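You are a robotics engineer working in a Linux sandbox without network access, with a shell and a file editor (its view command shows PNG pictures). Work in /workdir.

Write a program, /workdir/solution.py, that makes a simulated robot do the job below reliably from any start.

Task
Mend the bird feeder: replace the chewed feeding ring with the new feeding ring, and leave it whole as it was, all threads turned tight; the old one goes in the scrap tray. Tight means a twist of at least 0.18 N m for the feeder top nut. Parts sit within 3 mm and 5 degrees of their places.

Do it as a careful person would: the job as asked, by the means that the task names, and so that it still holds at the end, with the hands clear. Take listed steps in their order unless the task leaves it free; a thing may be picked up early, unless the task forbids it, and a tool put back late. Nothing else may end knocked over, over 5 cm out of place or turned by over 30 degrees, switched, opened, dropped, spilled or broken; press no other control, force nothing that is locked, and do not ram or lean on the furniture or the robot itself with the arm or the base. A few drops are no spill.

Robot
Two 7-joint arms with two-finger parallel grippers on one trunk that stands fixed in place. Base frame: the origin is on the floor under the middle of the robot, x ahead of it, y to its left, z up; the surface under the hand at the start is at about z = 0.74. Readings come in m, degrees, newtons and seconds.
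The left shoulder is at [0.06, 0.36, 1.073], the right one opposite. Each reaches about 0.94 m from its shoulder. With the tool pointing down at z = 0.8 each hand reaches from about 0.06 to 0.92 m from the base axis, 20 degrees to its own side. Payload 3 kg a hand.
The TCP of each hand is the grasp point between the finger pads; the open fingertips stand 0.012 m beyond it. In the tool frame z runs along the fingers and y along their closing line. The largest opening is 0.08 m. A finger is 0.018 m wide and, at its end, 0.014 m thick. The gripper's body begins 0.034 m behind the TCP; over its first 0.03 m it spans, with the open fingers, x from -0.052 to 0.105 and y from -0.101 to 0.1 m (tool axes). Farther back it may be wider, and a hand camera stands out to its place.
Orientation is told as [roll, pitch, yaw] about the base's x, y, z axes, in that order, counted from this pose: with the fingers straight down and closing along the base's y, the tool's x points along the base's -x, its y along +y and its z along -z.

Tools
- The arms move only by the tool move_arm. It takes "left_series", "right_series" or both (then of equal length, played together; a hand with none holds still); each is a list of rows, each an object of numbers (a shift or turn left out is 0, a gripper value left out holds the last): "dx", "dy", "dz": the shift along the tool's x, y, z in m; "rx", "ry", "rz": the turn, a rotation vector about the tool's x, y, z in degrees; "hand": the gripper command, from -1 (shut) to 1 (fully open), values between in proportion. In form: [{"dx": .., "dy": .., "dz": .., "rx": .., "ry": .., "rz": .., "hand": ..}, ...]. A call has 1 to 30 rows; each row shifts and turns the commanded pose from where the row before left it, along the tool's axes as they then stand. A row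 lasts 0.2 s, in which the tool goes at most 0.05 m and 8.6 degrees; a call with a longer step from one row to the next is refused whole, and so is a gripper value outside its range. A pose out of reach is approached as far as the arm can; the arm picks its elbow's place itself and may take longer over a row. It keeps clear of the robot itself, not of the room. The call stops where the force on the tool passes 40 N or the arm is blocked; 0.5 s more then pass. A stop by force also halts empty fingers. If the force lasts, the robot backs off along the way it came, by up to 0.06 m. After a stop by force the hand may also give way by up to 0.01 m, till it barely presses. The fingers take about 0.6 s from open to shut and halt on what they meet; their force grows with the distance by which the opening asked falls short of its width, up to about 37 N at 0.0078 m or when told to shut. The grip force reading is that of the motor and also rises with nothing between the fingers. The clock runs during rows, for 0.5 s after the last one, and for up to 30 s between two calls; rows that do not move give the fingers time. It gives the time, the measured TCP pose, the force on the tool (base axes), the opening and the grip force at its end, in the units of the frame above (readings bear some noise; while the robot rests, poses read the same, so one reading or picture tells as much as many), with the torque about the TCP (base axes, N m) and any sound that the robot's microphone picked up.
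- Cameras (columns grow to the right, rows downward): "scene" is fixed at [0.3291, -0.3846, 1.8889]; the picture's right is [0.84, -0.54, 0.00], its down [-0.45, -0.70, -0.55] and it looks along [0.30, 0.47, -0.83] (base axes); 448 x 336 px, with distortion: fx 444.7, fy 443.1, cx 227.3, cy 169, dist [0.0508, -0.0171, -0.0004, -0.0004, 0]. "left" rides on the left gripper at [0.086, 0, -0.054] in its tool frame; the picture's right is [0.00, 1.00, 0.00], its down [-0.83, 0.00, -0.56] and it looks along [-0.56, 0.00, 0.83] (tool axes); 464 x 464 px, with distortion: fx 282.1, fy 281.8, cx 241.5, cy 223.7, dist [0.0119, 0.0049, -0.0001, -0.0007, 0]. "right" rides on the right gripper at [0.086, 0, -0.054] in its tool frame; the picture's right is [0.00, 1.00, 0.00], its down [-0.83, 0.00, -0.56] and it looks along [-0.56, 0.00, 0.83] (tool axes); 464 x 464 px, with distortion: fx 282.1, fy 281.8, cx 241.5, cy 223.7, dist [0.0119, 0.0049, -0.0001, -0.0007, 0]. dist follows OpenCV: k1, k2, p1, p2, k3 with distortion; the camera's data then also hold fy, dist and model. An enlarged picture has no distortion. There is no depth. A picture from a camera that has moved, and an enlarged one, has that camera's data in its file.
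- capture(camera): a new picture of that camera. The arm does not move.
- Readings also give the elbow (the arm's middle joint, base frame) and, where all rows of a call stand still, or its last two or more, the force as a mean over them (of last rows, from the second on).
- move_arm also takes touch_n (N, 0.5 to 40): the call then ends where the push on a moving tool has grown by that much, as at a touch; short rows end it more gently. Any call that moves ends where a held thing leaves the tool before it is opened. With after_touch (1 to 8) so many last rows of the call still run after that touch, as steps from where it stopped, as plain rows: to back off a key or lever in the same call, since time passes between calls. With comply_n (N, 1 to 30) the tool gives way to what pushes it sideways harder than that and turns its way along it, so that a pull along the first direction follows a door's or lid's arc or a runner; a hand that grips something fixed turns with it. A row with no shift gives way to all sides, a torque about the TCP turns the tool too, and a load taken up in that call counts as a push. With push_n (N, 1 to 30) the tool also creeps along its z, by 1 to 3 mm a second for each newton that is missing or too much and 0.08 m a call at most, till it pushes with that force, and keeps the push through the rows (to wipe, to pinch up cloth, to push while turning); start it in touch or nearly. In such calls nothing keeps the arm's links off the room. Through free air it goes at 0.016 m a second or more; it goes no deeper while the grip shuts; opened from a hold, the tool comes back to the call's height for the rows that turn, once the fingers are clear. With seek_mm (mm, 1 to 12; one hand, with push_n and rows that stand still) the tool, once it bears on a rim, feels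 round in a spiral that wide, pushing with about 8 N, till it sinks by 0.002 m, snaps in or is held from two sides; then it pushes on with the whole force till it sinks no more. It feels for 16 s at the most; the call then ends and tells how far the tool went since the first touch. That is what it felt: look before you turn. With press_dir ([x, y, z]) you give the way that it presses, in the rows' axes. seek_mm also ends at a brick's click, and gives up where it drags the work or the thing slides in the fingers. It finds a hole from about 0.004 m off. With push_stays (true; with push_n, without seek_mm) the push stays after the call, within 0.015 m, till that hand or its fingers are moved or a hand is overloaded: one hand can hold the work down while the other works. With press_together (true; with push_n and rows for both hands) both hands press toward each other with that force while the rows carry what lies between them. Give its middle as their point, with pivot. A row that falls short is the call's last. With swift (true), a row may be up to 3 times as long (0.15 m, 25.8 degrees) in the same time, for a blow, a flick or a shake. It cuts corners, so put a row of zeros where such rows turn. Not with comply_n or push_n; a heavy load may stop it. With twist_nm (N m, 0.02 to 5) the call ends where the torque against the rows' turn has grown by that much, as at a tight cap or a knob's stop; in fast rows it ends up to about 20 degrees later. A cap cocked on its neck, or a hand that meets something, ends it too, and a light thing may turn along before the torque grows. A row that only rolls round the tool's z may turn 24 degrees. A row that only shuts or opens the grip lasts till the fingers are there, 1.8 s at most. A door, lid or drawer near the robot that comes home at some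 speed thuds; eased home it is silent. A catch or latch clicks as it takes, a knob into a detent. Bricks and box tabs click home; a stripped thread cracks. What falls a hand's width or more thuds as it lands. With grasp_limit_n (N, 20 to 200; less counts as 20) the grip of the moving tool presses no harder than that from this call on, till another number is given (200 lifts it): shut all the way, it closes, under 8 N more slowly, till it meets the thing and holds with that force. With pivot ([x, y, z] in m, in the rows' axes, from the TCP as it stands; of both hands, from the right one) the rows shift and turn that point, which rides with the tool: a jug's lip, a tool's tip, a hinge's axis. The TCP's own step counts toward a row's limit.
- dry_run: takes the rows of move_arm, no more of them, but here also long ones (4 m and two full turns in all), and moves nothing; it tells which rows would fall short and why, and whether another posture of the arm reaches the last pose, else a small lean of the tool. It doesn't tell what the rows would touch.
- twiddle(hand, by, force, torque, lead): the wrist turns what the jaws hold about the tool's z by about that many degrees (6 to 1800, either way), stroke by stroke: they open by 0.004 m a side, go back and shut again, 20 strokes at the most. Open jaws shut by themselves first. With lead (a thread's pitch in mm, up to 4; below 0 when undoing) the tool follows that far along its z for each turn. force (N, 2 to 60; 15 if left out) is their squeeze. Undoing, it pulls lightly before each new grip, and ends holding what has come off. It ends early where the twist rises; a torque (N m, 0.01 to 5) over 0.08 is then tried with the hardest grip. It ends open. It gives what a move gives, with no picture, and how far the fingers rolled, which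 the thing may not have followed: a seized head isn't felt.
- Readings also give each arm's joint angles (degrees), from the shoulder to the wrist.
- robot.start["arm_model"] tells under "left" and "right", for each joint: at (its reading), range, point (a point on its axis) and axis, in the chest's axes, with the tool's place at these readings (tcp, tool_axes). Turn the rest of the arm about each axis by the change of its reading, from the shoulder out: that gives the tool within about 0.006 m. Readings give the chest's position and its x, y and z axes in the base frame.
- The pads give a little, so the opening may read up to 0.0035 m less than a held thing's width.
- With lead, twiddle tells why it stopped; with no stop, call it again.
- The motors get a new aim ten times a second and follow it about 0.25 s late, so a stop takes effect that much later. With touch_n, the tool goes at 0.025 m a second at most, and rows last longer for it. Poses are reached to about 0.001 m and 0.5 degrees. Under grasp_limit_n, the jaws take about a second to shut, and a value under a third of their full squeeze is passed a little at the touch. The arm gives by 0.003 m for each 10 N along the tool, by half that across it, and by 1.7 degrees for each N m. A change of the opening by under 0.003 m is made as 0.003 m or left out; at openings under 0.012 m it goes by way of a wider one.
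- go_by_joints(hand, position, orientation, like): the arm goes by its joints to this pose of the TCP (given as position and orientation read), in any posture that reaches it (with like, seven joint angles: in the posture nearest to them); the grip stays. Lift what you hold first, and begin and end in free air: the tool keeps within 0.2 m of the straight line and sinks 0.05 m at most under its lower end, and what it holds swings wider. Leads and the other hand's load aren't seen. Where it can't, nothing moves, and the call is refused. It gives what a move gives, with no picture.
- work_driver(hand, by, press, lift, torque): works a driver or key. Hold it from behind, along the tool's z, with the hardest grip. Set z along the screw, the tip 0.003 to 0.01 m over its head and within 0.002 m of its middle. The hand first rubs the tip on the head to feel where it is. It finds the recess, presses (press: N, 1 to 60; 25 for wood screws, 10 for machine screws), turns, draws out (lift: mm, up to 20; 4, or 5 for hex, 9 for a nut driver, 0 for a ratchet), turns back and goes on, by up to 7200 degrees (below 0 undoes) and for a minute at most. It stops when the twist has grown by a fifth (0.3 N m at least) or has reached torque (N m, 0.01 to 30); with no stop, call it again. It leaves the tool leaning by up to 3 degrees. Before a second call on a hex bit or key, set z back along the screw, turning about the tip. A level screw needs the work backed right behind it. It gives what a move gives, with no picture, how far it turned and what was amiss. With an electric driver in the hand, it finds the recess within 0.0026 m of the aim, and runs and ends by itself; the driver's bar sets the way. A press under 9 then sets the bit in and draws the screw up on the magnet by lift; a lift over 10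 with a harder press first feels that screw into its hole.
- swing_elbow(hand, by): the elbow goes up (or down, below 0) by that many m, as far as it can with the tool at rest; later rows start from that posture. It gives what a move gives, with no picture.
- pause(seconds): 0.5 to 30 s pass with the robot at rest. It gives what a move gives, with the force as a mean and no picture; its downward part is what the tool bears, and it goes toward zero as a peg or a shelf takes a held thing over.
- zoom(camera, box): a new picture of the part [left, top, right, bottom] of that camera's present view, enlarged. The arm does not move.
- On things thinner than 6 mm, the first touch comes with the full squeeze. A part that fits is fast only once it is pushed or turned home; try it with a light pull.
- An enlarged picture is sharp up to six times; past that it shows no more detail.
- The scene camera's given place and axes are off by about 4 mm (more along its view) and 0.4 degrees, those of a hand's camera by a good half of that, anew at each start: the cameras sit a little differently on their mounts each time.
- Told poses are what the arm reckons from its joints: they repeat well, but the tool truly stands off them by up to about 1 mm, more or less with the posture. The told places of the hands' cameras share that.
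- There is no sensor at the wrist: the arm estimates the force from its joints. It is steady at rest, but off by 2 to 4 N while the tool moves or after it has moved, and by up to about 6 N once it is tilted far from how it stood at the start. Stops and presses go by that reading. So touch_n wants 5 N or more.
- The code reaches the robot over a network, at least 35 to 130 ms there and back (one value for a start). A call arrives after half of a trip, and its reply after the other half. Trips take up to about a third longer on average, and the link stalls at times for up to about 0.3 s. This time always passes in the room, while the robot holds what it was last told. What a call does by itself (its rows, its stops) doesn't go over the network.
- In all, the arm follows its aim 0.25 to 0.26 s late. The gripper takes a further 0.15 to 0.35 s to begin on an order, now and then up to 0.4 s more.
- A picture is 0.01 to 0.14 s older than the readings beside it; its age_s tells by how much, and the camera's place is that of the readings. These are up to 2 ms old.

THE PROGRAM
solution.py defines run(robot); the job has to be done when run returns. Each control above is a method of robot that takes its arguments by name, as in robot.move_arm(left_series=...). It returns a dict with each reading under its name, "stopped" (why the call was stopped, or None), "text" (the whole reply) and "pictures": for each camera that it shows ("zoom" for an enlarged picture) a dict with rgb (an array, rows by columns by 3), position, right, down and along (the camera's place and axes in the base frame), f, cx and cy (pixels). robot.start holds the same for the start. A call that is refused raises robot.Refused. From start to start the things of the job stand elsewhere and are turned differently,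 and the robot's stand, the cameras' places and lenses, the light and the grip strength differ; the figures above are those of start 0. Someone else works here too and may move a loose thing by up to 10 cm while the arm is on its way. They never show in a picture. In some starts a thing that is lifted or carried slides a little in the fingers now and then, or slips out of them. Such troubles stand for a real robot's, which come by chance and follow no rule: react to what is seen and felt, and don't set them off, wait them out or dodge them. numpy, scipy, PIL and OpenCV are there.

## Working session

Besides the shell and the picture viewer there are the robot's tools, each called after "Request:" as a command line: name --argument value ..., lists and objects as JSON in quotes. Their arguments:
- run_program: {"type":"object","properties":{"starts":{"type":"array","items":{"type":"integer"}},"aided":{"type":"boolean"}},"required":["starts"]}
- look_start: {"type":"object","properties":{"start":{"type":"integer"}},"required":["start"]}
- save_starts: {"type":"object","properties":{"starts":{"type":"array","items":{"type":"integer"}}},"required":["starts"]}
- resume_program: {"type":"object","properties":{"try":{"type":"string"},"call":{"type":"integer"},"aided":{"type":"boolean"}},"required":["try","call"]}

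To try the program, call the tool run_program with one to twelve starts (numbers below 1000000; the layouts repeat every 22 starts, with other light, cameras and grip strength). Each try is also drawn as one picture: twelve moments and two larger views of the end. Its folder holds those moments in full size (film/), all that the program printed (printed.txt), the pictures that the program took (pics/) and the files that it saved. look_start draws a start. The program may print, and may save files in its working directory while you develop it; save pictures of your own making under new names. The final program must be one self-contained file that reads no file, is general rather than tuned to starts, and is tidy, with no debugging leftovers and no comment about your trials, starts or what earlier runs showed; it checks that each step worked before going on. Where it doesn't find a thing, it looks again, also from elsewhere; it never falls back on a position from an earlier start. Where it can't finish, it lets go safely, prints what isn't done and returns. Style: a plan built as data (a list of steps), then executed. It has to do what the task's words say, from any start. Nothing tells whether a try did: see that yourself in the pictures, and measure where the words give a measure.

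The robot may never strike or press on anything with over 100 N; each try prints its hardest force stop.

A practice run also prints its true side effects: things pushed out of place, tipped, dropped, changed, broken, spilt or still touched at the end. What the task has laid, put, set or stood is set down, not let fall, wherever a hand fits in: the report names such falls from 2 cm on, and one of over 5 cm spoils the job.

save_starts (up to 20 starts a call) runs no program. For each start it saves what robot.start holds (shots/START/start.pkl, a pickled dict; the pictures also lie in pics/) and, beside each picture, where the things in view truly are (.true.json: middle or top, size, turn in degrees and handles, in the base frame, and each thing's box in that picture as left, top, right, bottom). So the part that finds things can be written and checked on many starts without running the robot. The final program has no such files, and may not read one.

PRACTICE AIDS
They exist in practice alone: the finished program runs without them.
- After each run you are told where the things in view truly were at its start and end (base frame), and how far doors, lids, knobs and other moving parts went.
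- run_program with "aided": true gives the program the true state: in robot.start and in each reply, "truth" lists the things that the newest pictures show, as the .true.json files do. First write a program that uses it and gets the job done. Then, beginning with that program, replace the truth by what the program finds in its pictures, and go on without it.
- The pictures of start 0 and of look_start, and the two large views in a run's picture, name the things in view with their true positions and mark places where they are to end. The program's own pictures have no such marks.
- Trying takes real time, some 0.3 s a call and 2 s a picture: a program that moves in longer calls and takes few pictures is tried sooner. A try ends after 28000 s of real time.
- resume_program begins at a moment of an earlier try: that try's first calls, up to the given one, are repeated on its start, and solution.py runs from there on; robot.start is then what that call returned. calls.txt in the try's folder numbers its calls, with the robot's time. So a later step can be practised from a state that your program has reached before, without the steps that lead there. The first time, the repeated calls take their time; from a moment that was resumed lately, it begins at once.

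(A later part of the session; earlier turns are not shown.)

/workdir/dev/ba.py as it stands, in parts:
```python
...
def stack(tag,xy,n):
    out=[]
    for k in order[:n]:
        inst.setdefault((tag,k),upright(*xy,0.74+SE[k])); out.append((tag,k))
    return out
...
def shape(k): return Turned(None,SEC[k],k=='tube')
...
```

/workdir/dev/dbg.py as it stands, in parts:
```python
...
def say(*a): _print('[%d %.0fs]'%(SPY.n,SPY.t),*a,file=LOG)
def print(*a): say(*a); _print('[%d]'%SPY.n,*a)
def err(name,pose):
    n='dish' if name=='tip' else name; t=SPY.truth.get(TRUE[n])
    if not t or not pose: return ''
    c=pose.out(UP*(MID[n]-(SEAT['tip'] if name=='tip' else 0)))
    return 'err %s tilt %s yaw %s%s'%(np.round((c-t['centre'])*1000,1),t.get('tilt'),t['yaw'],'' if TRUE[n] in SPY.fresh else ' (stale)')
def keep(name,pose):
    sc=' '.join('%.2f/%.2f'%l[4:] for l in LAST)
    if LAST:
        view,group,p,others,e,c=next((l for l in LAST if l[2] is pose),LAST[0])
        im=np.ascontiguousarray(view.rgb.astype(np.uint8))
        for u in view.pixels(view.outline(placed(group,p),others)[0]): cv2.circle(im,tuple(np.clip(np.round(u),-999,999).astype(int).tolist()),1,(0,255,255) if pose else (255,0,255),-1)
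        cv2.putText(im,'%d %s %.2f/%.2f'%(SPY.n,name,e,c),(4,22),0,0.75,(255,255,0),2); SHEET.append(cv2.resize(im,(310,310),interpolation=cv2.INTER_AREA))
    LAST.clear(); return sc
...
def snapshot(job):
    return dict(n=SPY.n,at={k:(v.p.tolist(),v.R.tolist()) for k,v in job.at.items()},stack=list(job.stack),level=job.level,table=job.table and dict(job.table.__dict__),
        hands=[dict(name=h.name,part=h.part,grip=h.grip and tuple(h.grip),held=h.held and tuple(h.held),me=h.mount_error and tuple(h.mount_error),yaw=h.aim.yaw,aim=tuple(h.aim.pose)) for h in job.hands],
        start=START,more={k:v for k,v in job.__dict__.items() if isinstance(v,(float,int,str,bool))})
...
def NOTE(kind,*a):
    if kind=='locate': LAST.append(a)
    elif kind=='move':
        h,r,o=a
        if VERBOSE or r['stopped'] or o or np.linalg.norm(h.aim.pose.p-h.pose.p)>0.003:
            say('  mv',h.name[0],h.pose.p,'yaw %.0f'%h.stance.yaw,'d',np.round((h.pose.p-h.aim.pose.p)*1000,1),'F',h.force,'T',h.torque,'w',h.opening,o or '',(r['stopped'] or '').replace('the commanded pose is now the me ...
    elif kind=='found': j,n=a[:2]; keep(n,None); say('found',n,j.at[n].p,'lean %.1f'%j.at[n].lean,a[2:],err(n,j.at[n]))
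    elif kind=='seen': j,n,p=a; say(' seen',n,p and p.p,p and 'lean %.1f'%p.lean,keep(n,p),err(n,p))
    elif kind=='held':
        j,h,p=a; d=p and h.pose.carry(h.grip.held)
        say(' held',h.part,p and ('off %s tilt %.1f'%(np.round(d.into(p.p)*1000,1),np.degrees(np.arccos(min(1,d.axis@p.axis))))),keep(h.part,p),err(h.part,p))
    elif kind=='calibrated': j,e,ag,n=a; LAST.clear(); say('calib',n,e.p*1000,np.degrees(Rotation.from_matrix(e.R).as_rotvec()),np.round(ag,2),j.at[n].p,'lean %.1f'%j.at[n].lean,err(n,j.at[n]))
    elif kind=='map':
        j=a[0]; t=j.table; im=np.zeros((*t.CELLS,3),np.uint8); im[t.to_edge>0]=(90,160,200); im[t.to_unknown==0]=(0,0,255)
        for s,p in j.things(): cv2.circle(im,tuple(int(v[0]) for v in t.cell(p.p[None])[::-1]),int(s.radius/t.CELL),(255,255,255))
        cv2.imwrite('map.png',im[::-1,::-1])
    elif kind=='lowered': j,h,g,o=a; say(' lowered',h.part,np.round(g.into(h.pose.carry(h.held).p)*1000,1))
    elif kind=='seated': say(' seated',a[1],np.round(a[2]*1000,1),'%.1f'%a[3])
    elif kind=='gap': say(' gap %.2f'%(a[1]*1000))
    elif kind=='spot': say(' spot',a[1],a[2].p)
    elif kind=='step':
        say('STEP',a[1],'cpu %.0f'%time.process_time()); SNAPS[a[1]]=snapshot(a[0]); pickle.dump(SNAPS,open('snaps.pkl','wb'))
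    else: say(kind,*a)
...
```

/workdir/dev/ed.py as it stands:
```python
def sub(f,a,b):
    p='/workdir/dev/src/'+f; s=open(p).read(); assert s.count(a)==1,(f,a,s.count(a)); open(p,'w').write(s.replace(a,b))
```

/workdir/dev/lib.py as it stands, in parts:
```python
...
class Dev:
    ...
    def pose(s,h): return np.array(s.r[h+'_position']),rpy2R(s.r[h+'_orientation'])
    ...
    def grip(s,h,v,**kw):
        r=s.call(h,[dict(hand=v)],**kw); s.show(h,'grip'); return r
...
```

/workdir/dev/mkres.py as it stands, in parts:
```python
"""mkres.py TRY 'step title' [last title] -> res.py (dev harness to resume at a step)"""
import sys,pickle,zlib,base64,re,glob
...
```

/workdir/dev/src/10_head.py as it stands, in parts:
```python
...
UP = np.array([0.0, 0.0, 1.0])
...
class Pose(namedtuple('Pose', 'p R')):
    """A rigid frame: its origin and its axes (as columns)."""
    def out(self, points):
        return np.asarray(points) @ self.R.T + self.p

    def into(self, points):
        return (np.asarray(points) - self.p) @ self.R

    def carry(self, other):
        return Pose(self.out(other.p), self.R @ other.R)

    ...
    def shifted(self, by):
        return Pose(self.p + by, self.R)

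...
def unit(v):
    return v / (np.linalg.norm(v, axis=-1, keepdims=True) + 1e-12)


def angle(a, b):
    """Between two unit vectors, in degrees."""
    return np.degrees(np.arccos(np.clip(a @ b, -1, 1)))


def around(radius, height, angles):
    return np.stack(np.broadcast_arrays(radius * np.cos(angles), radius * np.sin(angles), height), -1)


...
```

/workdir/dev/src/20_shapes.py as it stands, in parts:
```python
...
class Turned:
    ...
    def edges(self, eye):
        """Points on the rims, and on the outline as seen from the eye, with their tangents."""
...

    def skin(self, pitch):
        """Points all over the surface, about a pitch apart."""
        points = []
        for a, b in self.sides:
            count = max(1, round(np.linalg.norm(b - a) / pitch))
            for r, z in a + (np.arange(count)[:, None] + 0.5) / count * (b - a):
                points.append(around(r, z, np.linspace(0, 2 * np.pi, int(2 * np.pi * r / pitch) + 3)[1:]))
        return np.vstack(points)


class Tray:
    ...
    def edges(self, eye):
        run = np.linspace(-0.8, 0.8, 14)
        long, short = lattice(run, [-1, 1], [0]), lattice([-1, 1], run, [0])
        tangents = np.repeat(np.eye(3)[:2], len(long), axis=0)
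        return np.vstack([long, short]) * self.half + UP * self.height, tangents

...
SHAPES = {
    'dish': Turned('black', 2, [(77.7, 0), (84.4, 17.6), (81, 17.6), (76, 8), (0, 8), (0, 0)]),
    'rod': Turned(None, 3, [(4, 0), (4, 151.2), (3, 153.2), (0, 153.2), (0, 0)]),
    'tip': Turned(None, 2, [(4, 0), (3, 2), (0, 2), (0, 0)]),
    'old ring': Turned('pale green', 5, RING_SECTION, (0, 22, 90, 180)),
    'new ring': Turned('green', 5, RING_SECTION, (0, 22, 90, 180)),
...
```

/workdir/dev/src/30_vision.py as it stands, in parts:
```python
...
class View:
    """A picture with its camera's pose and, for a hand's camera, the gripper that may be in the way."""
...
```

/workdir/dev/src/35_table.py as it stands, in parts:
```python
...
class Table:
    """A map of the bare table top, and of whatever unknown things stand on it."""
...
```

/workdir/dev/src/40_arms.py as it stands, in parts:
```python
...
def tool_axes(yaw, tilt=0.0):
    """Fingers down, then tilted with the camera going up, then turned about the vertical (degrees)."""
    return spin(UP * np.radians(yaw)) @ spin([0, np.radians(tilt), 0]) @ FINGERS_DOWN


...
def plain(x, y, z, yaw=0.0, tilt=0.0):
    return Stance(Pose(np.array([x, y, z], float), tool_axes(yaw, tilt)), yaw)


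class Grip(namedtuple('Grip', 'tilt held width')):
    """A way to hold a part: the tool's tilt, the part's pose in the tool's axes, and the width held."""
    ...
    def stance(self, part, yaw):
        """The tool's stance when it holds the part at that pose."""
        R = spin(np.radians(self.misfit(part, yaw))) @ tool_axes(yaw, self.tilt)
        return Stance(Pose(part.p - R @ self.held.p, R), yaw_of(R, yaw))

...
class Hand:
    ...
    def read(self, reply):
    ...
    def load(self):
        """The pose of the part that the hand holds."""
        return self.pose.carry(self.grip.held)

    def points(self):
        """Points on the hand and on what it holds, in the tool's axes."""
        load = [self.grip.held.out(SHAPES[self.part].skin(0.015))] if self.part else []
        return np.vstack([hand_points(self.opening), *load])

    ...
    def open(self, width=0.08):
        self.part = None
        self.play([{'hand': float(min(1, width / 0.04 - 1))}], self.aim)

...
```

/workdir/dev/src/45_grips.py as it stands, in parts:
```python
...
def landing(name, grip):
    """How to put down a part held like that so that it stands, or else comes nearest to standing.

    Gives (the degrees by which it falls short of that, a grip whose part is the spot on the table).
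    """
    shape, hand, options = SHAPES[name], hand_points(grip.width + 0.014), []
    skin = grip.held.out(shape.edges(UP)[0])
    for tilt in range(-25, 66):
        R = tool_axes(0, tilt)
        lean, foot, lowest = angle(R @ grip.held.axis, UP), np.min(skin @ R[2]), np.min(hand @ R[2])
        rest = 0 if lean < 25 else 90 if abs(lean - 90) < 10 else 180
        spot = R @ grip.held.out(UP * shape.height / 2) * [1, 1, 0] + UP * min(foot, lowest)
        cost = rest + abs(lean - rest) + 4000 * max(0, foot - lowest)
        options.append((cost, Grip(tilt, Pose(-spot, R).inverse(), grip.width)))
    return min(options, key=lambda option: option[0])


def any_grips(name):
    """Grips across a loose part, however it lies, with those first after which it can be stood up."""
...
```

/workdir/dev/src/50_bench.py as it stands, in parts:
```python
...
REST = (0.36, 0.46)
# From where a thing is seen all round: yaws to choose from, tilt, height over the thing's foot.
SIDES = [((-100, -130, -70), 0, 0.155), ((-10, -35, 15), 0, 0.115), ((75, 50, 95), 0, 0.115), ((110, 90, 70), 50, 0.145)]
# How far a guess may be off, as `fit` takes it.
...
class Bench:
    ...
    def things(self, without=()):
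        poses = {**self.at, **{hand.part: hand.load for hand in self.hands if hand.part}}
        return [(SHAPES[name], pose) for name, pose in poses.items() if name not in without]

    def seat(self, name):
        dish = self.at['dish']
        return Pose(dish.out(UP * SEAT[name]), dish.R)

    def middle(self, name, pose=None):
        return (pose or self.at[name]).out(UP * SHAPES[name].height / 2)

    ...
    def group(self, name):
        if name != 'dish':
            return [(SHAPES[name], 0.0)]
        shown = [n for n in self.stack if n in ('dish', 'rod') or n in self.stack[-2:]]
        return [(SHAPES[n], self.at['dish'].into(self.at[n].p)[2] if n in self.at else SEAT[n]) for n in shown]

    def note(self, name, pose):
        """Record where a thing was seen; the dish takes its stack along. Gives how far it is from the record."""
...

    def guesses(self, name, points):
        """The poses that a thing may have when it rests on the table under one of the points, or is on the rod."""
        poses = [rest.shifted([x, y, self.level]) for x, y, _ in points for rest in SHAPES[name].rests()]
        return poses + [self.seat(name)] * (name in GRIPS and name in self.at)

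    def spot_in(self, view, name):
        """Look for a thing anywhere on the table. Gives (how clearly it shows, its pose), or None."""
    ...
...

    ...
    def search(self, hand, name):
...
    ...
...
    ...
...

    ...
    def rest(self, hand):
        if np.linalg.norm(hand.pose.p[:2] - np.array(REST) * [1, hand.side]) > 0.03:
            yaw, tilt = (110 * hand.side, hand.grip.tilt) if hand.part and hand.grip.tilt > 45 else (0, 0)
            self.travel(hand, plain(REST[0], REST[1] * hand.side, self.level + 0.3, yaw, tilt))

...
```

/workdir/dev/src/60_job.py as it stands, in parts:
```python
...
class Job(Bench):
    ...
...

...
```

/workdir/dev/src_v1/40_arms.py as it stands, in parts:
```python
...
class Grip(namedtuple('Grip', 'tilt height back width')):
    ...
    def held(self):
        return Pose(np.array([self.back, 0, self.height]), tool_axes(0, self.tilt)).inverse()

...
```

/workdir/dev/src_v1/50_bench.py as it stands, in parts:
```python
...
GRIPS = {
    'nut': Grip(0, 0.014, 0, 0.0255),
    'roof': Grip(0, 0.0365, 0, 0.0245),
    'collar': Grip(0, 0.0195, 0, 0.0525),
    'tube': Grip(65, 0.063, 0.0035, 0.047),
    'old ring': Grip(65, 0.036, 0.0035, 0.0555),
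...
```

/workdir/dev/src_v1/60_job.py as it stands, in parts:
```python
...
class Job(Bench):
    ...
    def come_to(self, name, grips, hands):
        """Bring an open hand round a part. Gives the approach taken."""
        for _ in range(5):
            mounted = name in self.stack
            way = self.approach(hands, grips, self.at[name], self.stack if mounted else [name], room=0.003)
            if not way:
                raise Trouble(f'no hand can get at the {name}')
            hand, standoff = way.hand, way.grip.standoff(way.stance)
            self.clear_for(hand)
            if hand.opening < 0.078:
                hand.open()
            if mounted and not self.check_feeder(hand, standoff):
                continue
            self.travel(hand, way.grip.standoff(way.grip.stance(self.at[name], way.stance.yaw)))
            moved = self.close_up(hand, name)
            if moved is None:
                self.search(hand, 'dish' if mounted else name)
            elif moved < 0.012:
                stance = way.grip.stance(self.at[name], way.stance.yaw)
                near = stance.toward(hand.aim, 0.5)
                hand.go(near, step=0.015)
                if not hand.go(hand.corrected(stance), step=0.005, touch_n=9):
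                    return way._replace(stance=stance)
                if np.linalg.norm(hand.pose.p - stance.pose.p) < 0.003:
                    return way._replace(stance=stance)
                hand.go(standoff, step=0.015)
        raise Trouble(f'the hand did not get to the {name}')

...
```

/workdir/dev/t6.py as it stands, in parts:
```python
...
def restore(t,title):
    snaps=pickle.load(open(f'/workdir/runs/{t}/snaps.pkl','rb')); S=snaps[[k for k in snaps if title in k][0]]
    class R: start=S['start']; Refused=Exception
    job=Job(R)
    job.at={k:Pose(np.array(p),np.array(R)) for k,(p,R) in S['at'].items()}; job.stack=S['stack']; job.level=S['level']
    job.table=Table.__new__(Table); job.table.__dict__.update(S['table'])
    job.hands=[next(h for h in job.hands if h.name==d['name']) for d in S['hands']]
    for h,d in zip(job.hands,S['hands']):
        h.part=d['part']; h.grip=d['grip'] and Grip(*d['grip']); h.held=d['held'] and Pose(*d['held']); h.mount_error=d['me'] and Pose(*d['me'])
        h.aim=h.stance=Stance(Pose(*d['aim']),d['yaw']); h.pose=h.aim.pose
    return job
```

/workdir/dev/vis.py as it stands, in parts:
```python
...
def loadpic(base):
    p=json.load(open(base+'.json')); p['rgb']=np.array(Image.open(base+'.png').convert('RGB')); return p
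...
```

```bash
        spots = likely_spots(view, shape, self.table.spots(2)) if shape.colour else []
        if name in self.at:
            spots += list(self.middle(name) + disc(0.01 if spots else 0.2, 0.07))
        pose = locate(view, group, self.guesses(name, spots), others, 0.05, STANDING)
        rival = self.at.get({'dish': 'tray', 'tray': 'dish'}.get(name))
        if not pose or rival and np.linalg.norm(pose.p - rival.p) < 0.1:
            return None
        return agreement(view, group, pose, others)[0], pose

    def support(self, name, pose, sightings):
        """How clearly the sightings, taken together, show a thing at that place."""
        return sum(clarity - 0.2 for clarity, other in sightings
                   if np.linalg.norm(self.middle(name, other) - self.middle(name, pose)) < 0.02)

    def survey(self):
        """Find the feeder, the new ring and the tray, and map the table."""
        views = []
        for hand in self.hands:
            hand.go(hand.stance.shifted(UP * max(0, self.level + 0.3 - hand.pose.p[2])))
        for hand in self.hands[::-1]:
            self.clear_for(hand)
            views += [self.lookout(hand, *spot) for spot in LOOKOUTS]
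        self.rest(self.hands[0])
        self.table, scene = Table(self.level, views, []), self.scene()
        for name in ('dish', 'new ring', 'tray'):
            sightings = [s for s in (self.spot_in(view, name) for view in [*views, scene]) if s]
            if not sightings:
                raise Trouble(f'the {name} is nowhere to be seen')
            self.note(name, max(sightings, key=lambda s: s[0] + self.support(name, s[1], sightings))[1])
            NOTE('found', self, name, len(sightings), round(self.support(name, self.at[name], sightings), 2))
        self.table = Table(self.level, views, self.things())
        NOTE('map', self)
        self.hands.sort(key=lambda h: -h.side * (self.at['dish'].p[1] + self.at['new ring'].p[1]))

    def search(self, hand, name):
        """Find a thing that is not where it was. A part is then examined; the rest has to show clearly, or twice."""
        last, sightings = self.at[name], []
        for view in self.views_for(hand, self.middle(name)):
            sighting = self.spot_in(view, name)
            NOTE('sighted', self, name, sighting)
            if not sighting:
                continue
            sightings.append(sighting)
            self.note(name, sighting[1])
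            if name in GRIPS:
                if any(self.examine(h, name) for h in self.hands if not h.part):
                    return
            elif self.support(name, sighting[1], sightings) > SHAPES[name].least_edges + 0.05:
                return
            self.note(name, last)
        if name in GRIPS or not sightings:
            raise Trouble(f'the {name} is nowhere to be seen')
        self.note(name, max(sightings, key=lambda s: s[0])[1])

    def views_for(self, hand, point):
        """Ever more views: from here, from over the point, from the lookouts, and from the scene camera."""
        yield hand.look()
        for stance in self.viewpoints(hand, point, 0.26)[::4][:2]:
            self.clear_for(hand)
            self.travel(hand, stance)
            yield hand.look()
        for other in sorted(self.hands, key=lambda h: -h.side * point[1]):
            if not other.part:
                for x, y in sorted(LOOKOUTS, key=lambda s: np.hypot(point[0] - s[0], point[1] - s[1] * other.side)):
                    self.clear_for(other)
                    yield self.lookout(other, x, y)
            self.rest(other)
        yield self.scene()

    def viewpoints(self, hand, point, height):
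        """Stances at a height over the table from which the camera looks down on a point, the handiest first."""
        tilt = hand.grip.tilt if hand.part else 0
        yaws = sorted(self.yaws(hand, tilt)[::2], key=lambda yaw: abs(yaw - hand.aim.yaw))
        stances = [plain(*point[:2], self.level + height, yaw, tilt) for yaw in yaws]
        stances = [s.shifted(s.pose.R[:, 0] * [-0.03, -0.03, 0]) for s in stances]
        return [s for s in stances if self.can_stand(hand, s)]

    def close_up(self, hand, name, radius=0.008):
        """Measure a thing where it is thought to be. Gives how far off it was, or None if it is not there."""
        guess, group = self.at[name], self.group(name)
        view = hand.look(np.vstack([pose.out(shape.skin(0.01)) for shape, pose in placed(group, guess)]))
        pose = locate(view, group, [guess], self.things(self.members(name)), radius, CLOSE_UP)
        NOTE('seen', self, name, pose)
        return self.note(name, pose) if pose else None

    def inspect(self, hand):
        """Measure how the part sits in the fingers. Gives its pose."""
        name = hand.part
        view = hand.look(np.vstack([hand.load.out(SHAPES[name].skin(0.01)) - UP * sag for sag in (0, 0.005)]))
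        for sags, tilts in (((-0.002, 0, 0.002, 0.005), (0,)), (np.arange(-0.006, 0.02, 0.003), (-16, -8, 0, 8, 16))):
            guesses = [hand.pose.carry(Pose(np.zeros(3), spin([0, np.radians(tilt), 0]))).carry(hand.grip.held)
                       .shifted(-UP * sag) for sag in sags for tilt in tilts]
            pose = locate(view, self.group(name), guesses, self.things([name]), 0.004, IN_HAND)
            NOTE('held', self, hand, pose)
            if pose:
                hand.grip = hand.grip._replace(held=hand.pose.inverse().carry(pose))
                return pose
        raise Trouble(f'the {name} does not show between the fingers')

    def views_round(self, hand, name):
        """Close views of a part from several sides; none if the hand cannot get to enough of them."""
        middle, stances = self.middle(name), []
        for yaws, tilt, height in SIDES:
            choice = [plain(*middle + UP * (height + rise), yaw * hand.side, tilt)
                      for rise in (-0.02, 0.04, 0.1) for yaw in yaws]
            choice = (s.shifted(s.pose.axis * [-0.08, -0.08, 0]) for s in choice)
            stances += itertools.islice((s for s in choice if self.can_stand(hand, s)), 1)
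        if len(stances) < 3:
            return []
        self.clear_for(hand)
        views = []
        for stance in stances:
            self.travel(hand, stance)
            views.append(hand.look(middle + around(SHAPES[name].size + 0.02, 0.0, CIRCLE)))
        return views

    def examine(self, hand, name):
        """Measure a part from several sides. False if it is not there.

        The first time, this also tells how the hand's camera really sits on its mount.
        """
        shape, group, others, mounted = SHAPES[name], self.group(name), self.things([name]), name in self.stack
        views, slack = self.views_round(hand, name), STANDING if mounted else FALLEN
        guesses = [self.at[name].shifted(UP * lift) for lift in (-0.008, -0.004, 0, 0.004, 0.008)]
        guesses += [] if mounted else self.guesses(name, [self.middle(name)])
        seen = [p for p in (locate(view, group, guesses, others, 0.025, slack) for view in views) if p]
        if len(seen) < 2:
            return False
        middle, results = np.median([self.middle(name, p) for p in seen], axis=0), []
        leans = [p.R for p in seen] + [p.R * [1, -1, -1] for p in seen if 180 in shape.leans and not mounted]
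        for k, R in enumerate(leans):
            if all(angle(R[:, 2], other[:, 2]) > 10 for other in leans[:k]):
                pose, trial = Pose(middle - R[:, 2] * shape.height / 2, R), [copy.copy(view) for view in views]
                for reach in (0.01, 0.005, 0.002):
                    pose, error = fit(trial, group, pose, others, slack, min(reach, shape.radius / 3), not hand.mount_error)
                results.append((np.sort([agreement(view, group, pose, others)[0] for view in trial]), pose, error))
        clarities, pose, error = max(results, key=lambda result: result[0].mean())
        NOTE('examined', self, name, hand, results, pose, error, views)
        if clarities[-3] < 0.4:
            return False
        hand.mount_error = error
        if mounted:
            self.note('dish', pose.carry(self.at[name].inverse()).carry(self.at['dish']))
        else:
            self.note(name, pose)
            if pose.lean < 35 and np.linalg.norm(self.at['dish'].into(self.middle(name))[:2]) < 0.02:
                self.stack.append(name)
        return True

    def measure_feeder(self):
        if not self.examine(self.hands[0], 'roof'):
            self.search(self.hands[0], 'dish')
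            raise Trouble('the feeder is not where it was')
        dish = self.at['dish']
        self.level = self.table.level = dish.p[2] - SHAPES['dish'].resting(dish.lean).p[2]

    # -- room to move

    def gap(self, points, without=()):
        """How near points come to the known things."""
        return min([0.06] + [shape.distance(pose.into(points)).min() for shape, pose in self.things(without)
                             if np.linalg.norm(points[:, :2] - pose.p[:2], axis=1).min() < shape.radius + 0.1])

    def clearance(self, points, without=()):
        return min(self.gap(points, without), self.table.distance(points).min())

    def rest(self, hand):
        if np.linalg.norm(hand.pose.p[:2] - np.array(REST) * [1, hand.side]) > 0.03:
            yaw, tilt = (110 * hand.side, hand.grip.tilt) if hand.part and hand.grip.tilt > 45 else (0, 0)
            self.travel(hand, plain(REST[0], REST[1] * hand.side, self.level + 0.3, yaw, tilt))

    def clear_for(self, hand):
        for other in self.hands:
            if other is not hand:
                self.rest(other)

    def travel(self, hand, goal):
        """Go to a stance, over the known things on the way and round the unknown ones."""
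        points = hand.points()
        for detour in (0, 0.04, 0.08, 0.12):
            route = [hand.aim, *[hand.aim.toward(goal, 0.5).shifted([-detour, 0, 0])] * (detour > 0), goal]
            poses = [a.toward(b, k / 14).pose for a, b in zip(route, route[1:]) for k in range(15)]
            room = [self.table.distance(pose.out(points)).min() if self.table else 1 for pose in poses]
            if min(room) > min(0.025, room[0], room[-1]) - 0.006:
                break
        way = np.vstack([pose.out(points) - UP * pose.p[2] for pose in poses])
        height = max(min(hand.aim.pose.p[2], goal.pose.p[2]), self.level + 0.02 - way[:, 2].min())
        while height < self.level + 0.3 and self.gap(way + UP * height, [hand.part]) < 0.025:
            height += 0.01
        route = [s.shifted(UP * max(0, height - s.pose.p[2])) for s in route] + [goal]
        hand.go(*(b for a, b in zip([hand.aim, *route], route) if np.abs(hand.row(a, b)).max() > 1e-6),
                step=0.035 if hand.part else 0.045)

    def yaws(self, hand, tilt):
        return np.arange(80, 150, 10) * hand.side if tilt > 45 else np.arange(-180, 100, 15)

    def in_reach(self, hand, stance, above):
        """Whether the arm gets to a stance with room for its wrist, and to a height above it."""
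        reach = hand.arm.reach(stance)
        return bool(reach and reach[0] > 8 and reach[1][:, 2].min() > self.level + 0.015
                    and self.clearance(reach[1], [hand.part]) > 0.005 and hand.arm.reach(stance.shifted(UP * above)))

    def can_stand(self, hand, stance):
        """Whether the hand, with what it holds, can stand there in the free."""
        return (self.clearance(stance.pose.out(hand.points()), [hand.part]) > 0.015
                and self.in_reach(hand, stance, max(0.02, self.level + 0.26 - stance.pose.p[2])))

    def approach(self, hands, grip, pose, without, room=0.006, holding=False, also=None):
        """The best way for one of the hands to have a part at a pose in that grip (and pass a test), or None."""
        points, options = hand_points(grip.width + 0.014 if holding else 0.08), []
        for rank, hand in enumerate(hands):
            for yaw in self.yaws(hand, grip.tilt):
                if np.linalg.norm(grip.misfit(pose, yaw)) > 35:
                    continue
                stance = grip.stance(pose, yaw)
                gap = min(self.clearance(s.pose.out(points), without) for s in (stance, stance.standoff))
                liked = 110 * hand.side if grip.tilt > 45 else 0
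                if gap >= room and (holding or stance.pose.out(points)[:, 2].min() > self.level - 0.0005):
                    merit = min(gap, 0.03) - 0.0001 * abs(yaw - liked) - 0.02 * rank
                    options.append(Approach(merit, hand, grip, stance))
        for option in sorted(options, key=lambda o: -o.merit):
            above = max(0.1, self.level + 0.24 - option.stance.pose.p[2])
            if self.in_reach(option.hand, option.stance, above) and (not also or also(option.stance.yaw)):
                return option
        return None

    def lanes(self, name):
        """The room that hand and wrist will need to hold the rings and the tube from the side, as points."""
        hand, lanes = self.hands[0], [np.array([[0, 0, 9.0]])]
        needs = [('new ring', self.seat('new ring'), self.stack)] * ('new ring' not in self.stack)
        needs += [(n, self.at[n], [n]) for n in ('new ring', 'tube') if n != name and n not in self.stack]
        for part, pose, without in needs:
            way = self.approach([hand], GRIPS[part], pose, [*without, name])
            if way:
                lanes += [s.pose.out(hand_points(0.08)) for s in (way.stance, way.stance.standoff)]
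                lanes.append(hand.arm.reach(way.stance)[1])
        return np.vstack(lanes)

    def parking(self, hand, near, taker, avoid=()):
        """A free spot on the table, near a point, for the hand's part. The taker, a hand and a grip, gets at it there."""
        name = hand.part
        shape, lanes, spots = SHAPES[name], self.lanes(name), self.table.spots(4)
        short, grip = landing(name, hand.grip)
        room = self.table.room(spots)
        for thing, pose in self.things([name]):
            room = np.minimum(room, np.linalg.norm((spots - pose.p)[:, :2], axis=1) - thing.radius)
        for spot in avoid:
            room = np.minimum(room, np.linalg.norm(spots - spot, axis=1) - 0.03)
        room -= shape.radius if short < 45 else shape.size + 0.01
        cost = np.linalg.norm((spots - near)[:, :2], axis=1) - 2 * np.minimum(room, 0.06)
        for margin, keep_clear in ((0.025, lanes), (0.012, lanes), (0.012, lanes[:1])):
            for spot in spots[room > margin][np.argsort(cost[room > margin])]:
                pose = upright(*spot)
                if (hand.arm.may_reach(spot) and taker[0].arm.may_reach(spot)
                        and shape.distance(pose.into(keep_clear)).min() > margin
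                        and self.approach([hand], grip, pose, [name], margin, holding=True)
                        and self.approach([taker[0]], taker[1], pose, [name], margin)):
                    return pose
        raise Trouble(f'there is no free spot for the {name}')


E
python - <<'E'
import sys; sys.path.insert(0,'/workdir/dev')
from ed import sub
sub('10_head.py','import itertools','import copy\nimport itertools')
sub('20_shapes.py','''        self.radius, self.height = self.section.max(0)
''','''        self.radius, self.height = self.section.max(0)
        self.size = np.hypot(self.radius, self.height / 2)
''')
s=open('/workdir/dev/src/60_job.py').read()
a=s.index("    # -- taking and putting down"); b=s.index("    # -- building up")
s=s[:a]+'''    # -- taking and putting down

    def holder(self, name):
        return next((hand for hand in self.hands if hand.part == name), None)

    def way_to(self, name, hands, grips):
        """The first of the grips in which one of the hands can take the part, or None."""
        without = self.stack if name in self.stack else [name]
        return next(filter(None, (self.approach(hands, grip, self.at[name], without, 0.003) for grip in grips)), None)

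    def come_to(self, name, way):
        """Bring an open hand round a part. False if the part was not where it was thought to be."""
        hand, mounted = way.hand, name in self.stack
        self.clear_for(hand)
        if hand.opening < 0.078:
            hand.open()
        if not hand.mount_error and not self.examine(hand, name):
            self.search(hand, name)
            return False
        if mounted and not self.check_feeder(hand, way.stance.standoff):
            return False
        self.travel(hand, way.grip.stance(self.at[name], way.stance.yaw).standoff)
        moved = self.close_up(hand, name)
        if moved is None:
            if mounted and name != 'nut':
                self.stack.remove(name)
            self.search(hand, 'dish' if name in self.stack else name)
        if moved is None or moved > 0.012:
            return False
        stance = way.grip.stance(self.at[name], way.stance.yaw)
        hand.go(stance.toward(hand.aim, 0.5), step=0.015)
        if hand.go(hand.corrected(stance), step=0.005, touch_n=9) and np.linalg.norm(hand.pose.p - stance.pose.p) > 0.003:
            hand.go(stance.standoff, step=0.015)
            return False
        return True

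    def check_feeder(self, hand, stance):
        """Look at the feeder from over a stance. False if it had been moved."""
        self.travel(hand, stance.shifted(UP * max(0, self.level + 0.23 - stance.pose.p[2])))
        moved = self.close_up(hand, 'dish', 0.015)
        if moved is None:
            self.search(hand, 'dish')
        return moved is not None and moved < 0.015

    def pick_up(self, name, hand, grips):
        """Pick a part up, off the rod if it is on it: in one of the grips, or else in any. Gives the hand that has it."""
        for _ in range(6):
            if self.holder(name):
                return self.holder(name)
            if name in self.stack:
                self.make_way(name, self.at[name])
            way = self.way_to(name, [hand], grips) or name not in self.stack and self.way_to(name, self.hands, any_grips(name))
            if not way:
                raise Trouble(f'no hand can get at the {name}')
            NOTE('way', self, name, way)
            if self.come_to(name, way):
                way.hand.shut(name, way.grip)
                if not self.lift(way.hand):
                    raise Trouble(f'the {name} does not come away')
        raise Trouble(f'the hand did not get to the {name}')

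    def take(self, name, hand, grip):
        """Get a part into that hand and grip, by way of other grips and spots if it has fallen or is hemmed in."""
        for _ in range(5):
            holder = self.pick_up(name, hand, [grip])
            if holder is hand and hand.grip.like(grip):
                return
            self.put_aside(holder, holder.pose.p, (hand, grip))
        raise Trouble(f'the {name} cannot be held as it has to be')

    def make_way(self, name, pose):
        """Move a loose part that keeps the hand from holding a part at a pose on the feeder."""
        def free(*without):
            return self.approach(self.hands[:1], GRIPS[name], pose, [*self.stack, name, *without], 0.003)

        if not free() and not any(hand.part for hand in self.hands):
            for other in GRIPS:
                if other not in self.stack and free(other):
                    return self.park(other)

    def lift(self, hand):
        """Raise the part just gripped until it is free. False, with the part back down, if it holds on."""
        name, start = hand.part, hand.aim
        mounted = name in self.stack
        axis = self.at['dish'].axis if mounted else UP
        if hand.go(start.shifted(axis * 0.012), step=0.003, touch_n=6 if name == 'nut' and mounted else 12):
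            hand.go(hand.corrected(start), step=0.003)
            return False
        if mounted:
            self.stack.remove(name)
            hand.go(start.shifted(axis * (SEAT['tip'] + 0.018 - SEAT[name])), step=0.012)
        self.inspect(hand)
        return True

    def lower(self, hand, stance, axis, force):
        """Lower the tool along an axis toward a stance until its part touches. Gives how far short it stays."""
        def over():
            return (hand.pose.p - stance.pose.p) @ axis

        if over() < 0.012 or not hand.go(hand.corrected(stance.shifted(axis * 0.008)), step=0.005, touch_n=force + 2):
            hand.go(hand.aim.shifted(axis * (-over() - 0.009)), step=0.002, touch_n=force)
        NOTE('lowered', self, hand, over())
        return over()

    def let_go(self, hand, pose):
        """Open the fingers, draw back, and see whether the part has stayed at a pose."""
        name = hand.part
        self.note(name, pose)
        hand.open(hand.grip.width + 0.014)
        hand.go(hand.aim.standoff, step=0.015)
        hand.open()
        if self.close_up(hand, name) is None:
            if name in self.stack:
                self.stack.remove(name)
            self.search(hand, name)

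    def set_down(self, hand, spot, without=(), also=None):
        """Carry the part to a spot on the table or in the tray and release it. False if something is in the way."""
        name = hand.part
        way = self.approach([hand], landing(name, hand.grip)[1], spot, [name, *without], 0.002, True, also)
        if not way:
            return False
        self.travel(hand, way.stance.shifted(UP * 0.03))
        self.inspect(hand)
        if self.lower(hand, landing(name, hand.grip)[1].stance(spot, way.stance.yaw), UP, 6) > 0.006:
            hand.go(hand.aim.shifted(UP * 0.04), step=0.015)
            return False
        self.let_go(hand, upright(*hand.load.p[:2], spot.p[2]) if hand.load.lean < 30 else hand.load)
        return True

    def put_aside(self, hand, near, taker):
        """Put the hand's part on a free spot of the table."""
        tried = []
        for _ in range(3):
            spot = self.parking(hand, near, taker, tried)
            NOTE('spot', self, hand.part, spot)
            if self.set_down(hand, spot):
                return
            tried.append(spot.p)
        raise Trouble(f'the {hand.part} could not be set down')

    def park(self, name):
        """Put a part aside, to be mounted later."""
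        hand, grip = self.hands[0], GRIPS[name]
        self.put_aside(self.pick_up(name, hand, [grip]), self.at['dish'].p - [0.08, 0, 0], (hand, grip))

    # -- the rings

    def ready_new_ring(self):
        """Move the new ring to where it can be held from the side, unless it stands so already."""
        name, hand = 'new ring', self.hands[0]
        if self.holder(name) or not self.approach([hand], GRIPS[name], self.at[name], [name], 0.01):
            holder = self.pick_up(name, hand, [RING_FROM_ABOVE])
            self.put_aside(holder, self.at['dish'].p + [0, 0.15 * hand.side, 0], (hand, GRIPS[name]))

    def tray_hand(self):
        return min(self.hands, key=lambda h: np.linalg.norm(self.at['tray'].p - h.arm.points[0]))

    def take_old_ring_off(self):
        """Stand the old ring where the hand nearest to the tray can take it from above."""
        holder = self.pick_up('old ring', self.hands[0], [GRIPS['old ring']])
        self.put_aside(holder, (self.at['dish'].p + self.at['tray'].p) / 2, (self.tray_hand(), RING_FROM_ABOVE))

    def in_tray(self):
        place = self.at['tray'].into(self.middle('old ring'))
        return bool(np.all(np.abs(place[:2]) < Tray.half[:2] - 0.02) and place[2] < Tray.floor + 0.032)

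    def across_tray(self, yaw):
        """Whether fingers at that yaw would open along the tray's long side."""
        return abs(tool_axes(yaw)[:, 1] @ self.at['tray'].R[:, 0]) > 0.8

    def scrap_old_ring(self):
        hand = self.tray_hand()
        if hand.part or not self.in_tray():
            self.take('old ring', hand, RING_FROM_ABOVE)
            for stance in self.viewpoints(hand, self.at['tray'].p, 0.14)[:1]:
                self.travel(hand, stance)
            if self.close_up(hand, 'tray', 0.015) is None:
                self.search(hand, 'tray')
            floor = upright(*self.at['tray'].p[:2], self.level + Tray.floor)
            if not self.set_down(hand, floor, ['tray'], self.across_tray) or not self.in_tray():
                raise Trouble('the old ring is not in the tray')
        self.rest(hand)

'''+s[b:]
s=s.replace(', yaw, hand.held)',', yaw)').replace('hand.pose.carry(hand.held)','hand.load')
open('/workdir/dev/src/60_job.py','w').write(s)
f='60_job.py'
sub(f,'''self.approach([hand], [hand.grip], self.seat(hand.part), [*self.stack, hand.part], hand.held, 0.002,''','''self.approach([hand], hand.grip, self.seat(hand.part), [*self.stack, hand.part], 0.002, True,''')
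sub(f,'''            over = self.lower(hand, aim, 7)
            if over > 0.0028 and''','''            over = self.slide_down(hand, aim)
            if over > 0.0028 and''')
sub(f,"                    over = self.lower(hand, aim, 7)","                    over = self.slide_down(hand, aim)")
sub(f,'''    def over_rod(self, hand):''','''    def slide_down(self, hand, goal):
        """Lower the part toward a pose until it touches. Gives how far over that pose it stays."""
        over = self.lower(hand, hand.grip.stance(goal, hand.aim.yaw), goal.axis, 7)
        return over if abs(over) < 0.0015 else goal.into(self.inspect(hand).p)[2]

    def over_rod(self, hand):''')
sub(f,"askew = np.degrees(np.arccos(min(1, self.at[name].axis @ self.at['dish'].axis)))","askew = angle(self.at[name].axis, self.at['dish'].axis)")
sub(f,'''        hand = self.take(name)
        self.thread_on(hand)
        self.stack.append(name)
        self.let_go(hand)
        self.check_seated(name)''','''        hand = self.hands[0]
        self.make_way(name, self.seat(name))
        self.take(name, hand, GRIPS[name])
        self.thread_on(hand)
        self.stack.append(name)
        self.let_go(hand, hand.load)
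        self.check_seated(name)''')
sub(f,'''            return
        self.come_to('nut', [GRIPS['nut']], [hand])
''','''            return
        self.come_to_nut()
''')
sub(f,'''            self.come_to('nut', [GRIPS['nut']], [hand])
        else:
            self.take('nut')''','''            self.come_to_nut()
        else:
            self.take('nut', hand, GRIPS['nut'])''')
sub(f,'''    def nut_gap(self, hand):''','''    def come_to_nut(self):
        for _ in range(5):
            way = self.way_to('nut', self.hands[:1], [GRIPS['nut']])
            if way and self.come_to('nut', way):
                return
        raise Trouble('the hand did not get to the nut')

    def nut_gap(self, hand):''')
sub(f,'''            if isinstance(trouble, Dropped) and hand.part:
                name = hand.part
                self.at[name] = hand.load
''','''            if isinstance(trouble, Dropped) and hand.part and hand.part not in self.stack:
                name = hand.part
                self.at[name] = upright(*hand.load.p[:2], self.level)
''')
sub(f,'''        for hand in self.hands:
            try:
                if hand.part and hand.part not in self.stack:
                    self.park(hand.part)
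                hand.open()
                self.rest(hand)
            except (Trouble, self.robot.Refused) as trouble:
                print(f'The {hand.name} hand could not be drawn back: {trouble}.')''','''        for hand in self.hands:
            if hand.part and hand.part not in self.stack:
                with contextlib.suppress(Trouble, self.robot.Refused):
                    self.park(hand.part)
            with contextlib.suppress(Trouble, self.robot.Refused):
                if hand.part:
                    hand.go(hand.aim.shifted(UP * (self.level - hand.pose.p[2])), step=0.005, touch_n=6)
            with contextlib.suppress(Trouble, self.robot.Refused):
                hand.open()
                hand.go(hand.aim.shifted(UP * 0.02))
                self.rest(hand)''')
sub('10_head.py','import copy','import contextlib\nimport copy')
E
grep -n "held\b" src/60_job.py | head
```

```text
81:        raise Trouble(f'the {name} cannot be held as it has to be')
162:        """Move the new ring to where it can be held from the side, unless it stands so already."""
433:        """Put down whatever is held, and draw the hands back."""
```

```bash
cd /workdir/dev; python - <<'E'
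from ed import sub
sub('20_shapes.py','''    def skin(self, pitch):
        """Points all over''','''    def corners(self):
        return np.vstack([around(r, z, np.arange(36) * np.pi / 18) for r, z in self.section])

    def skin(self, pitch):
        """Points all over''')
sub('45_grips.py','skin = grip.held.out(shape.edges(UP)[0])','corners = grip.held.out(shape.corners())')
sub('45_grips.py','np.min(skin @ R[2])','np.min(corners @ R[2])')
f='50_bench.py'
sub(f,'''    def guesses(self, name, points):
        """The poses that a thing may have when it rests on the table under one of the points, or is on the rod."""
        poses = [rest.shifted([x, y, self.level]) for x, y, _ in points for rest in SHAPES[name].rests()]
        return poses + [self.seat(name)] * (name in GRIPS and name in self.at)

    def spot_in(self, view, name):''','''    def guesses(self, name, points, lean=180):
        """The poses, up to a lean, that a thing may have on the table under one of the points, or on the rod."""
        rests = [rest for rest in SHAPES[name].rests() if rest.lean <= lean + 1]
        poses = [rest.shifted([x, y, self.level]) for x, y, _ in points for rest in rests]
        return poses + [self.seat(name)] if name in GRIPS and name in self.at else poses

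    def spot_in(self, view, name, lean=180):''')
sub(f,"self.guesses(name, spots), others","self.guesses(name, spots, lean), others")
sub(f,'''            sightings = [s for s in (self.spot_in(view, name) for view in [*views, scene]) if s]
            if not sightings:''','''            for lean in (0, 180):
                sightings = [s for s in (self.spot_in(view, name, lean) for view in [*views, scene]) if s]
                if any(self.support(name, pose, sightings) > 0.6 for _, pose in sightings):
                    break
            if not sightings:''')
sub(f,'''        middle, stances = self.middle(name), []
        for yaws, tilt, height in SIDES:
            choice = [plain(*middle + UP * (height + rise), yaw * hand.side, tilt)
                      for rise in (-0.02, 0.04, 0.1) for yaw in yaws]''','''        middle, stances = self.middle(name), []
        inward = unit((hand.arm.points[0] - middle) * [1, 1, 0])
        for yaws, tilt, height in SIDES:
            choice = [plain(*middle + UP * (height + rise) + inward * back, yaw * hand.side, tilt)
                      for back, rise, yaw in itertools.product((0, 0.05, 0.1), (0, 0.06), yaws)]''')
sub(f,'''# From where a thing is seen all round: yaws to choose from, tilt, height over the thing's foot.
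SIDES = [((-100, -130, -70), 0, 0.155), ((-10, -35, 15), 0, 0.115), ((75, 50, 95), 0, 0.115), ((110, 90, 70), 50, 0.145)]''','''# From where a part is seen all round: yaws to choose from, tilt, height over the part's middle.
SIDES = [((-100, -130, -70), 0, 0.135), ((-10, -35, 15), 0, 0.095), ((75, 50, 95), 0, 0.095), ((110, 90, 70), 50, 0.125)]''')
f='60_job.py'
sub(f,'''            if mounted and name != 'nut':
                self.stack.remove(name)
            self.search(hand, 'dish' if name in self.stack else name)''','''            self.search(hand, 'dish' if mounted else name)''')
sub(f,'''        name, hand = 'new ring', self.hands[0]
        if self.holder''','''        name, hand = 'new ring', self.hands[0]
        if not self.holder(name) and self.gap(self.middle(name)[None], [name]) < 0.04 and not self.examine(hand, name):
            self.search(hand, name)
        if self.holder''')
s=open('dbg.py').read()
s=s.replace("j,h,p=a; d=p and h.pose.carry(h.grip.held)","j,h,p=a; d=p and h.load")
a=s.index("    elif kind=='calibrated'"); b=s.index("    elif kind=='map'")
s=s[:a]+'''    elif kind=='examined':
        j,n,h,res,p,e,views=a; LAST.clear()
        say('exam',n,h.name,'cam',np.round(e.p*1000,1),p.p,'axis',p.axis,'lean %.1f'%p.lean,[('%.0f'%r[1].lean,np.round(r[0],2).tolist()) for r in res],err(n,p))
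        for v in views: LAST.append((v,j.group(n),p,j.things([n]),0,0)); keep(n,p)
    elif kind=='sighted':
        j,n,s=a; keep(n,s and s[1]); say(' sighted',n,s and ('%.2f'%s[0],s[1].p,'lean %.0f'%s[1].lean,err(n,s[1])))
    elif kind=='way': j,n,w=a; say(' way',n,w.hand.name,'tilt',w.grip.tilt,'yaw %.0f'%w.stance.yaw,'lean %.0f'%j.at[n].lean,'lands %.0f'%landing(n,w.grip)[0])
'''+s[b:]
s=s.replace("j,h,g,o=a; say(' lowered',h.part,np.round(g.into(h.pose.carry(h.held).p)*1000,1))","j,h,o=a; say(' lowered',h.part,'%.1f'%(o*1000))")
s=s.replace("grip=h.grip and tuple(h.grip),held=h.held and tuple(h.held),","grip=h.grip and (h.grip.tilt,tuple(h.grip.held),h.grip.width),")
open('dbg.py','w').write(s)
for f in ('mkres.py','t6.py'):
    s=open(f).read()
    s=s.replace("h.grip=d['grip'] and Grip(*d['grip']); h.held=d['held'] and Pose(*d['held']);","h.grip=d['grip'] and Grip(d['grip'][0],Pose(*d['grip'][1]),d['grip'][2]);")
    open(f,'w').write(s)
E
cat > t5.py <<'E'
import re
from vis import *
def truth_of(n):
    T={}
    for f in glob.glob(f'/workdir/shots/{n%22}/pics/*.true.json'):
        j=json.load(open(f)); 
        for t in (j if isinstance(j,list) else j.get('things',j)): T[t['name']]=t
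    return T
class B(Bench):
    def __init__(s): s.level=0.74; s.table=None; s.hands=[]; s.at={}; s.stack=['dish', 'rod', 'old ring', 'tube', 'collar', 'roof', 'nut']
for t in sys.argv[1:]:
    d='/workdir/runs/'+t; n=int(re.search(r'start(\d+)',t).group(1)); T=truth_of(n)
    fs=[f for f in sorted(glob.glob(d+'/pics/*.json')) if '/000' not in f][:9]
    views=[View(loadpic(f[:-5])) for f in fs]
    b=B(); b.table=Table(0.74,views[:8],[]); out=[t]
    for name,tn in (('dish','bird feeder dish'),('new ring','new feeding ring'),('tray','scrap tray')):
        c=np.array(T[tn]['centre'])
        S=[s for s in (b.spot_in(v,name,0) for v in views) if s]
        p=max(S,key=lambda s:s[0]+b.support(name,s[1],S))[1]; b.note(name,p)
        false=[round(b.support(name,s[1],S),2) for s in S if np.linalg.norm((s[1].p-c)[:2])>0.025]
        out.append(f'{name} {np.round((p.p-c)[:2]*1000)} {b.support(name,p,S):.2f} false {max(false+[0])}')
    print(' | '.join(out),flush=True)
E
time (python t5.py $(ls ../runs | grep -E "^022") > /tmp/o1 & python t5.py $(ls ../runs | grep -E "^021|^019") > /tmp/o2; wait); cat /tmp/o1 /tmp/o2
python - <<'E'
from vis import *
for n in GRIPS:
    print(n,'std',round(landing(n,GRIPS[n])[0],1),landing(n,GRIPS[n])[1].tilt,[(g.tilt,round(angle(tool_axes(0,g.tilt)@g.held.axis,UP)*np.sign((tool_axes(0,g.tilt)@g.held.axis)[0]+1e-6)),round(landing(n,g)[0]),landing(n,g)[1].tilt) for g in any_grips(n)])
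E
```

```text
022_start10 | dish [-5. -0.] 3.73 false 0.2 | new ring [8. 2.] 2.42 false 0.2 | tray [3. 1.] 3.00 false 0
022_start12 | dish [-4. -0.] 3.80 false 0.34 | new ring [ 8. -3.] 3.54 false 0 | tray [-5. -2.] 2.62 false 0
022_start13 | dish [1. 0.] 2.40 false 0.16 | new ring [ 1. -1.] 2.66 false 0.3 | tray [ 1. -3.] 2.87 false 0
022_start15 | dish [-4. -1.] 3.03 false 0 | new ring [ 5. -2.] 2.96 false 0 | tray [ 5. -1.] 2.45 false 0
022_start16 | dish [-2. -0.] 2.27 false 0 | new ring [1. 3.] 2.43 false 0 | tray [-1. -1.] 2.54 false 0
022_start17 | dish [-1. -4.] 2.51 false 0.24 | new ring [ 3. -1.] 2.42 false 0 | tray [ 1. -3.] 3.66 false 0
022_start18 | dish [-2. -0.] 3.24 false 0 | new ring [-0. -3.] 2.65 false 0 | tray [-8.  1.] 2.52 false 0
022_start19 | dish [-1.  1.] 2.50 false 0 | new ring [-1. 17.] 2.46 false 0 | tray [-3.  2.] 3.73 false 0
022_start20 | dish [-0. -5.] 2.72 false 0 | new ring [ 2. -2.] 2.96 false 0 | tray [-6.  2.] 3.40 false 0
022_start21 | dish [ 1. -4.] 2.41 false 0.28 | new ring [-2. -0.] 2.43 false 0 | tray [-5.  2.] 1.96 false 0
019_start3 | dish [-2. -0.] 3.77 false 0.17 | new ring [-3. -1.] 3.03 false 0 | tray [-3. -1.] 3.09 false 0
019_start6 | dish [ 0. -2.] 2.60 false 0 | new ring [-3.  1.] 2.89 false 0 | tray [-3. -7.] 2.61 false 0
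021_start0 | dish [-4.  2.] 2.91 false 0.46 | new ring [-4.  3.] 1.47 false 0 | tray [-0.  6.] 3.05 false 0
021_start1 | dish [-3. -3.] 2.48 false 0 | new ring [-3. -2.] 3.51 false 0.14 | tray [1. 3.] 3.81 false 0
021_start10 | dish [-5. -0.] 3.75 false 0.21 | new ring [9. 2.] 2.41 false 0.21 | tray [ 2. -4.] 3.04 false 0
021_start11 | dish [-0. -3.] 3.02 false 0 | new ring [2. 3.] 2.80 false 0 | tray [-1. -2.] 2.60 false 0
021_start12 | dish [-4. -1.] 3.72 false 0.25 | new ring [ 7. -3.] 3.48 false 0 | tray [-4.  1.] 2.60 false 0
021_start2 | dish [-4.  2.] 3.04 false 0.22 | new ring [-5. -3.] 2.24 false 0 | tray [-9.  1.] 3.19 false 0
021_start7 | dish [-2. -2.] 2.69 false 0 | new ring [ 6. -3.] 2.96 false 0 | tray [ 2. -0.] 3.16 false 0
021_start8 | dish [-4.  1.] 2.84 false 0 | new ring [3. 4.] 3.06 false 0 | tray [-2.  0.] 2.32 false 0
nut std 0.0 0 [(0, 0, 0, 0), (-25, 0, 0, -25), (25, 0, 0, 25), (48, 0, 0, 48), (-25, -90, 10, 55), (48, 90, 17, -25), (0, -90, 63, 65), (48, -90, 90, 48), (25, -90, 90, 25), (0, 90, 90, 0), (-25, 90, 90, -25), (25, 90, 90, 25), (-25, 180, 104, 56), (0, 180, 180, 0), (25, 180, 180, 25), (48, 180, 180, 48)]
roof std 0.0 0 [(0, 0, 0, 0), (-25, 0, 0, -25), (25, 0, 0, 25), (48, 0, 0, 48), (65, 0, 0, 65)]
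collar std 0.0 0 [(0, 0, 0, 0), (-25, 0, 0, -25), (25, 0, 0, 25), (48, 0, 0, 48), (-25, -90, 9, 56), (65, 90, 2, -24), (48, 90, 17, -25), (0, -90, 46, 65), (48, -90, 90, 48), (25, -90, 90, 25), (65, -90, 90, 65), (0, 90, 90, 0), (-25, 90, 90, -25), (25, 90, 90, 25), (-25, 180, 90, 65), (0, 180, 180, 0), (25, 180, 180, 25), (48, 180, 180, 48)]
tube std 0.0 65 [(0, 0, 0, 0), (-25, 0, 0, -25), (25, 0, 0, 25), (48, 0, 0, 48), (65, 0, 0, 65), (-25, -90, 0, 65), (0, -90, 25, 65), (48, 90, 17, -25), (65, 180, 90, -25), (25, -90, 90, 25), (0, 90, 90, 0), (-25, 90, 90, -25), (25, 90, 90, 25), (-25, 180, 91, 64), (0, 180, 180, 0), (25, 180, 180, 25), (48, 180, 180, 48)]
old ring std 0.0 65 [(0, 0, 0, 0), (-25, 0, 0, -25), (25, 0, 0, 25), (48, 0, 0, 48), (65, 0, 0, 65), (-25, -90, 0, 65), (65, 90, 0, -25), (0, -90, 25, 65), (48, 90, 17, -25), (48, -90, 90, 48), (65, 180, 90, -25), (25, -90, 90, 25), (65, -90, 90, 65), (0, 90, 90, 0), (-25, 90, 90, -25), (25, 90, 90, 25), (-25, 180, 90, 65), (0, 180, 180, 0), (25, 180, 180, 25), (48, 180, 180, 48)]
new ring std 0.0 65 [(0, 0, 0, 0), (-25, 0, 0, -25), (25, 0, 0, 25), (48, 0, 0, 48), (65, 0, 0, 65), (-25, -90, 0, 65), (65, 90, 0, -25), (0, -90, 25, 65), (48, 90, 17, -25), (48, -90, 90, 48), (65, 180, 90, -25), (25, -90, 90, 25), (65, -90, 90, 65), (0, 90, 90, 0), (-25, 90, 90, -25), (25, 90, 90, 25), (-25, 180, 90, 65), (0, 180, 180, 0), (25, 180, 180, 25), (48, 180, 180, 48)]
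real	1m31.137s
user	2m59.355s
sys	0m1.232s
```

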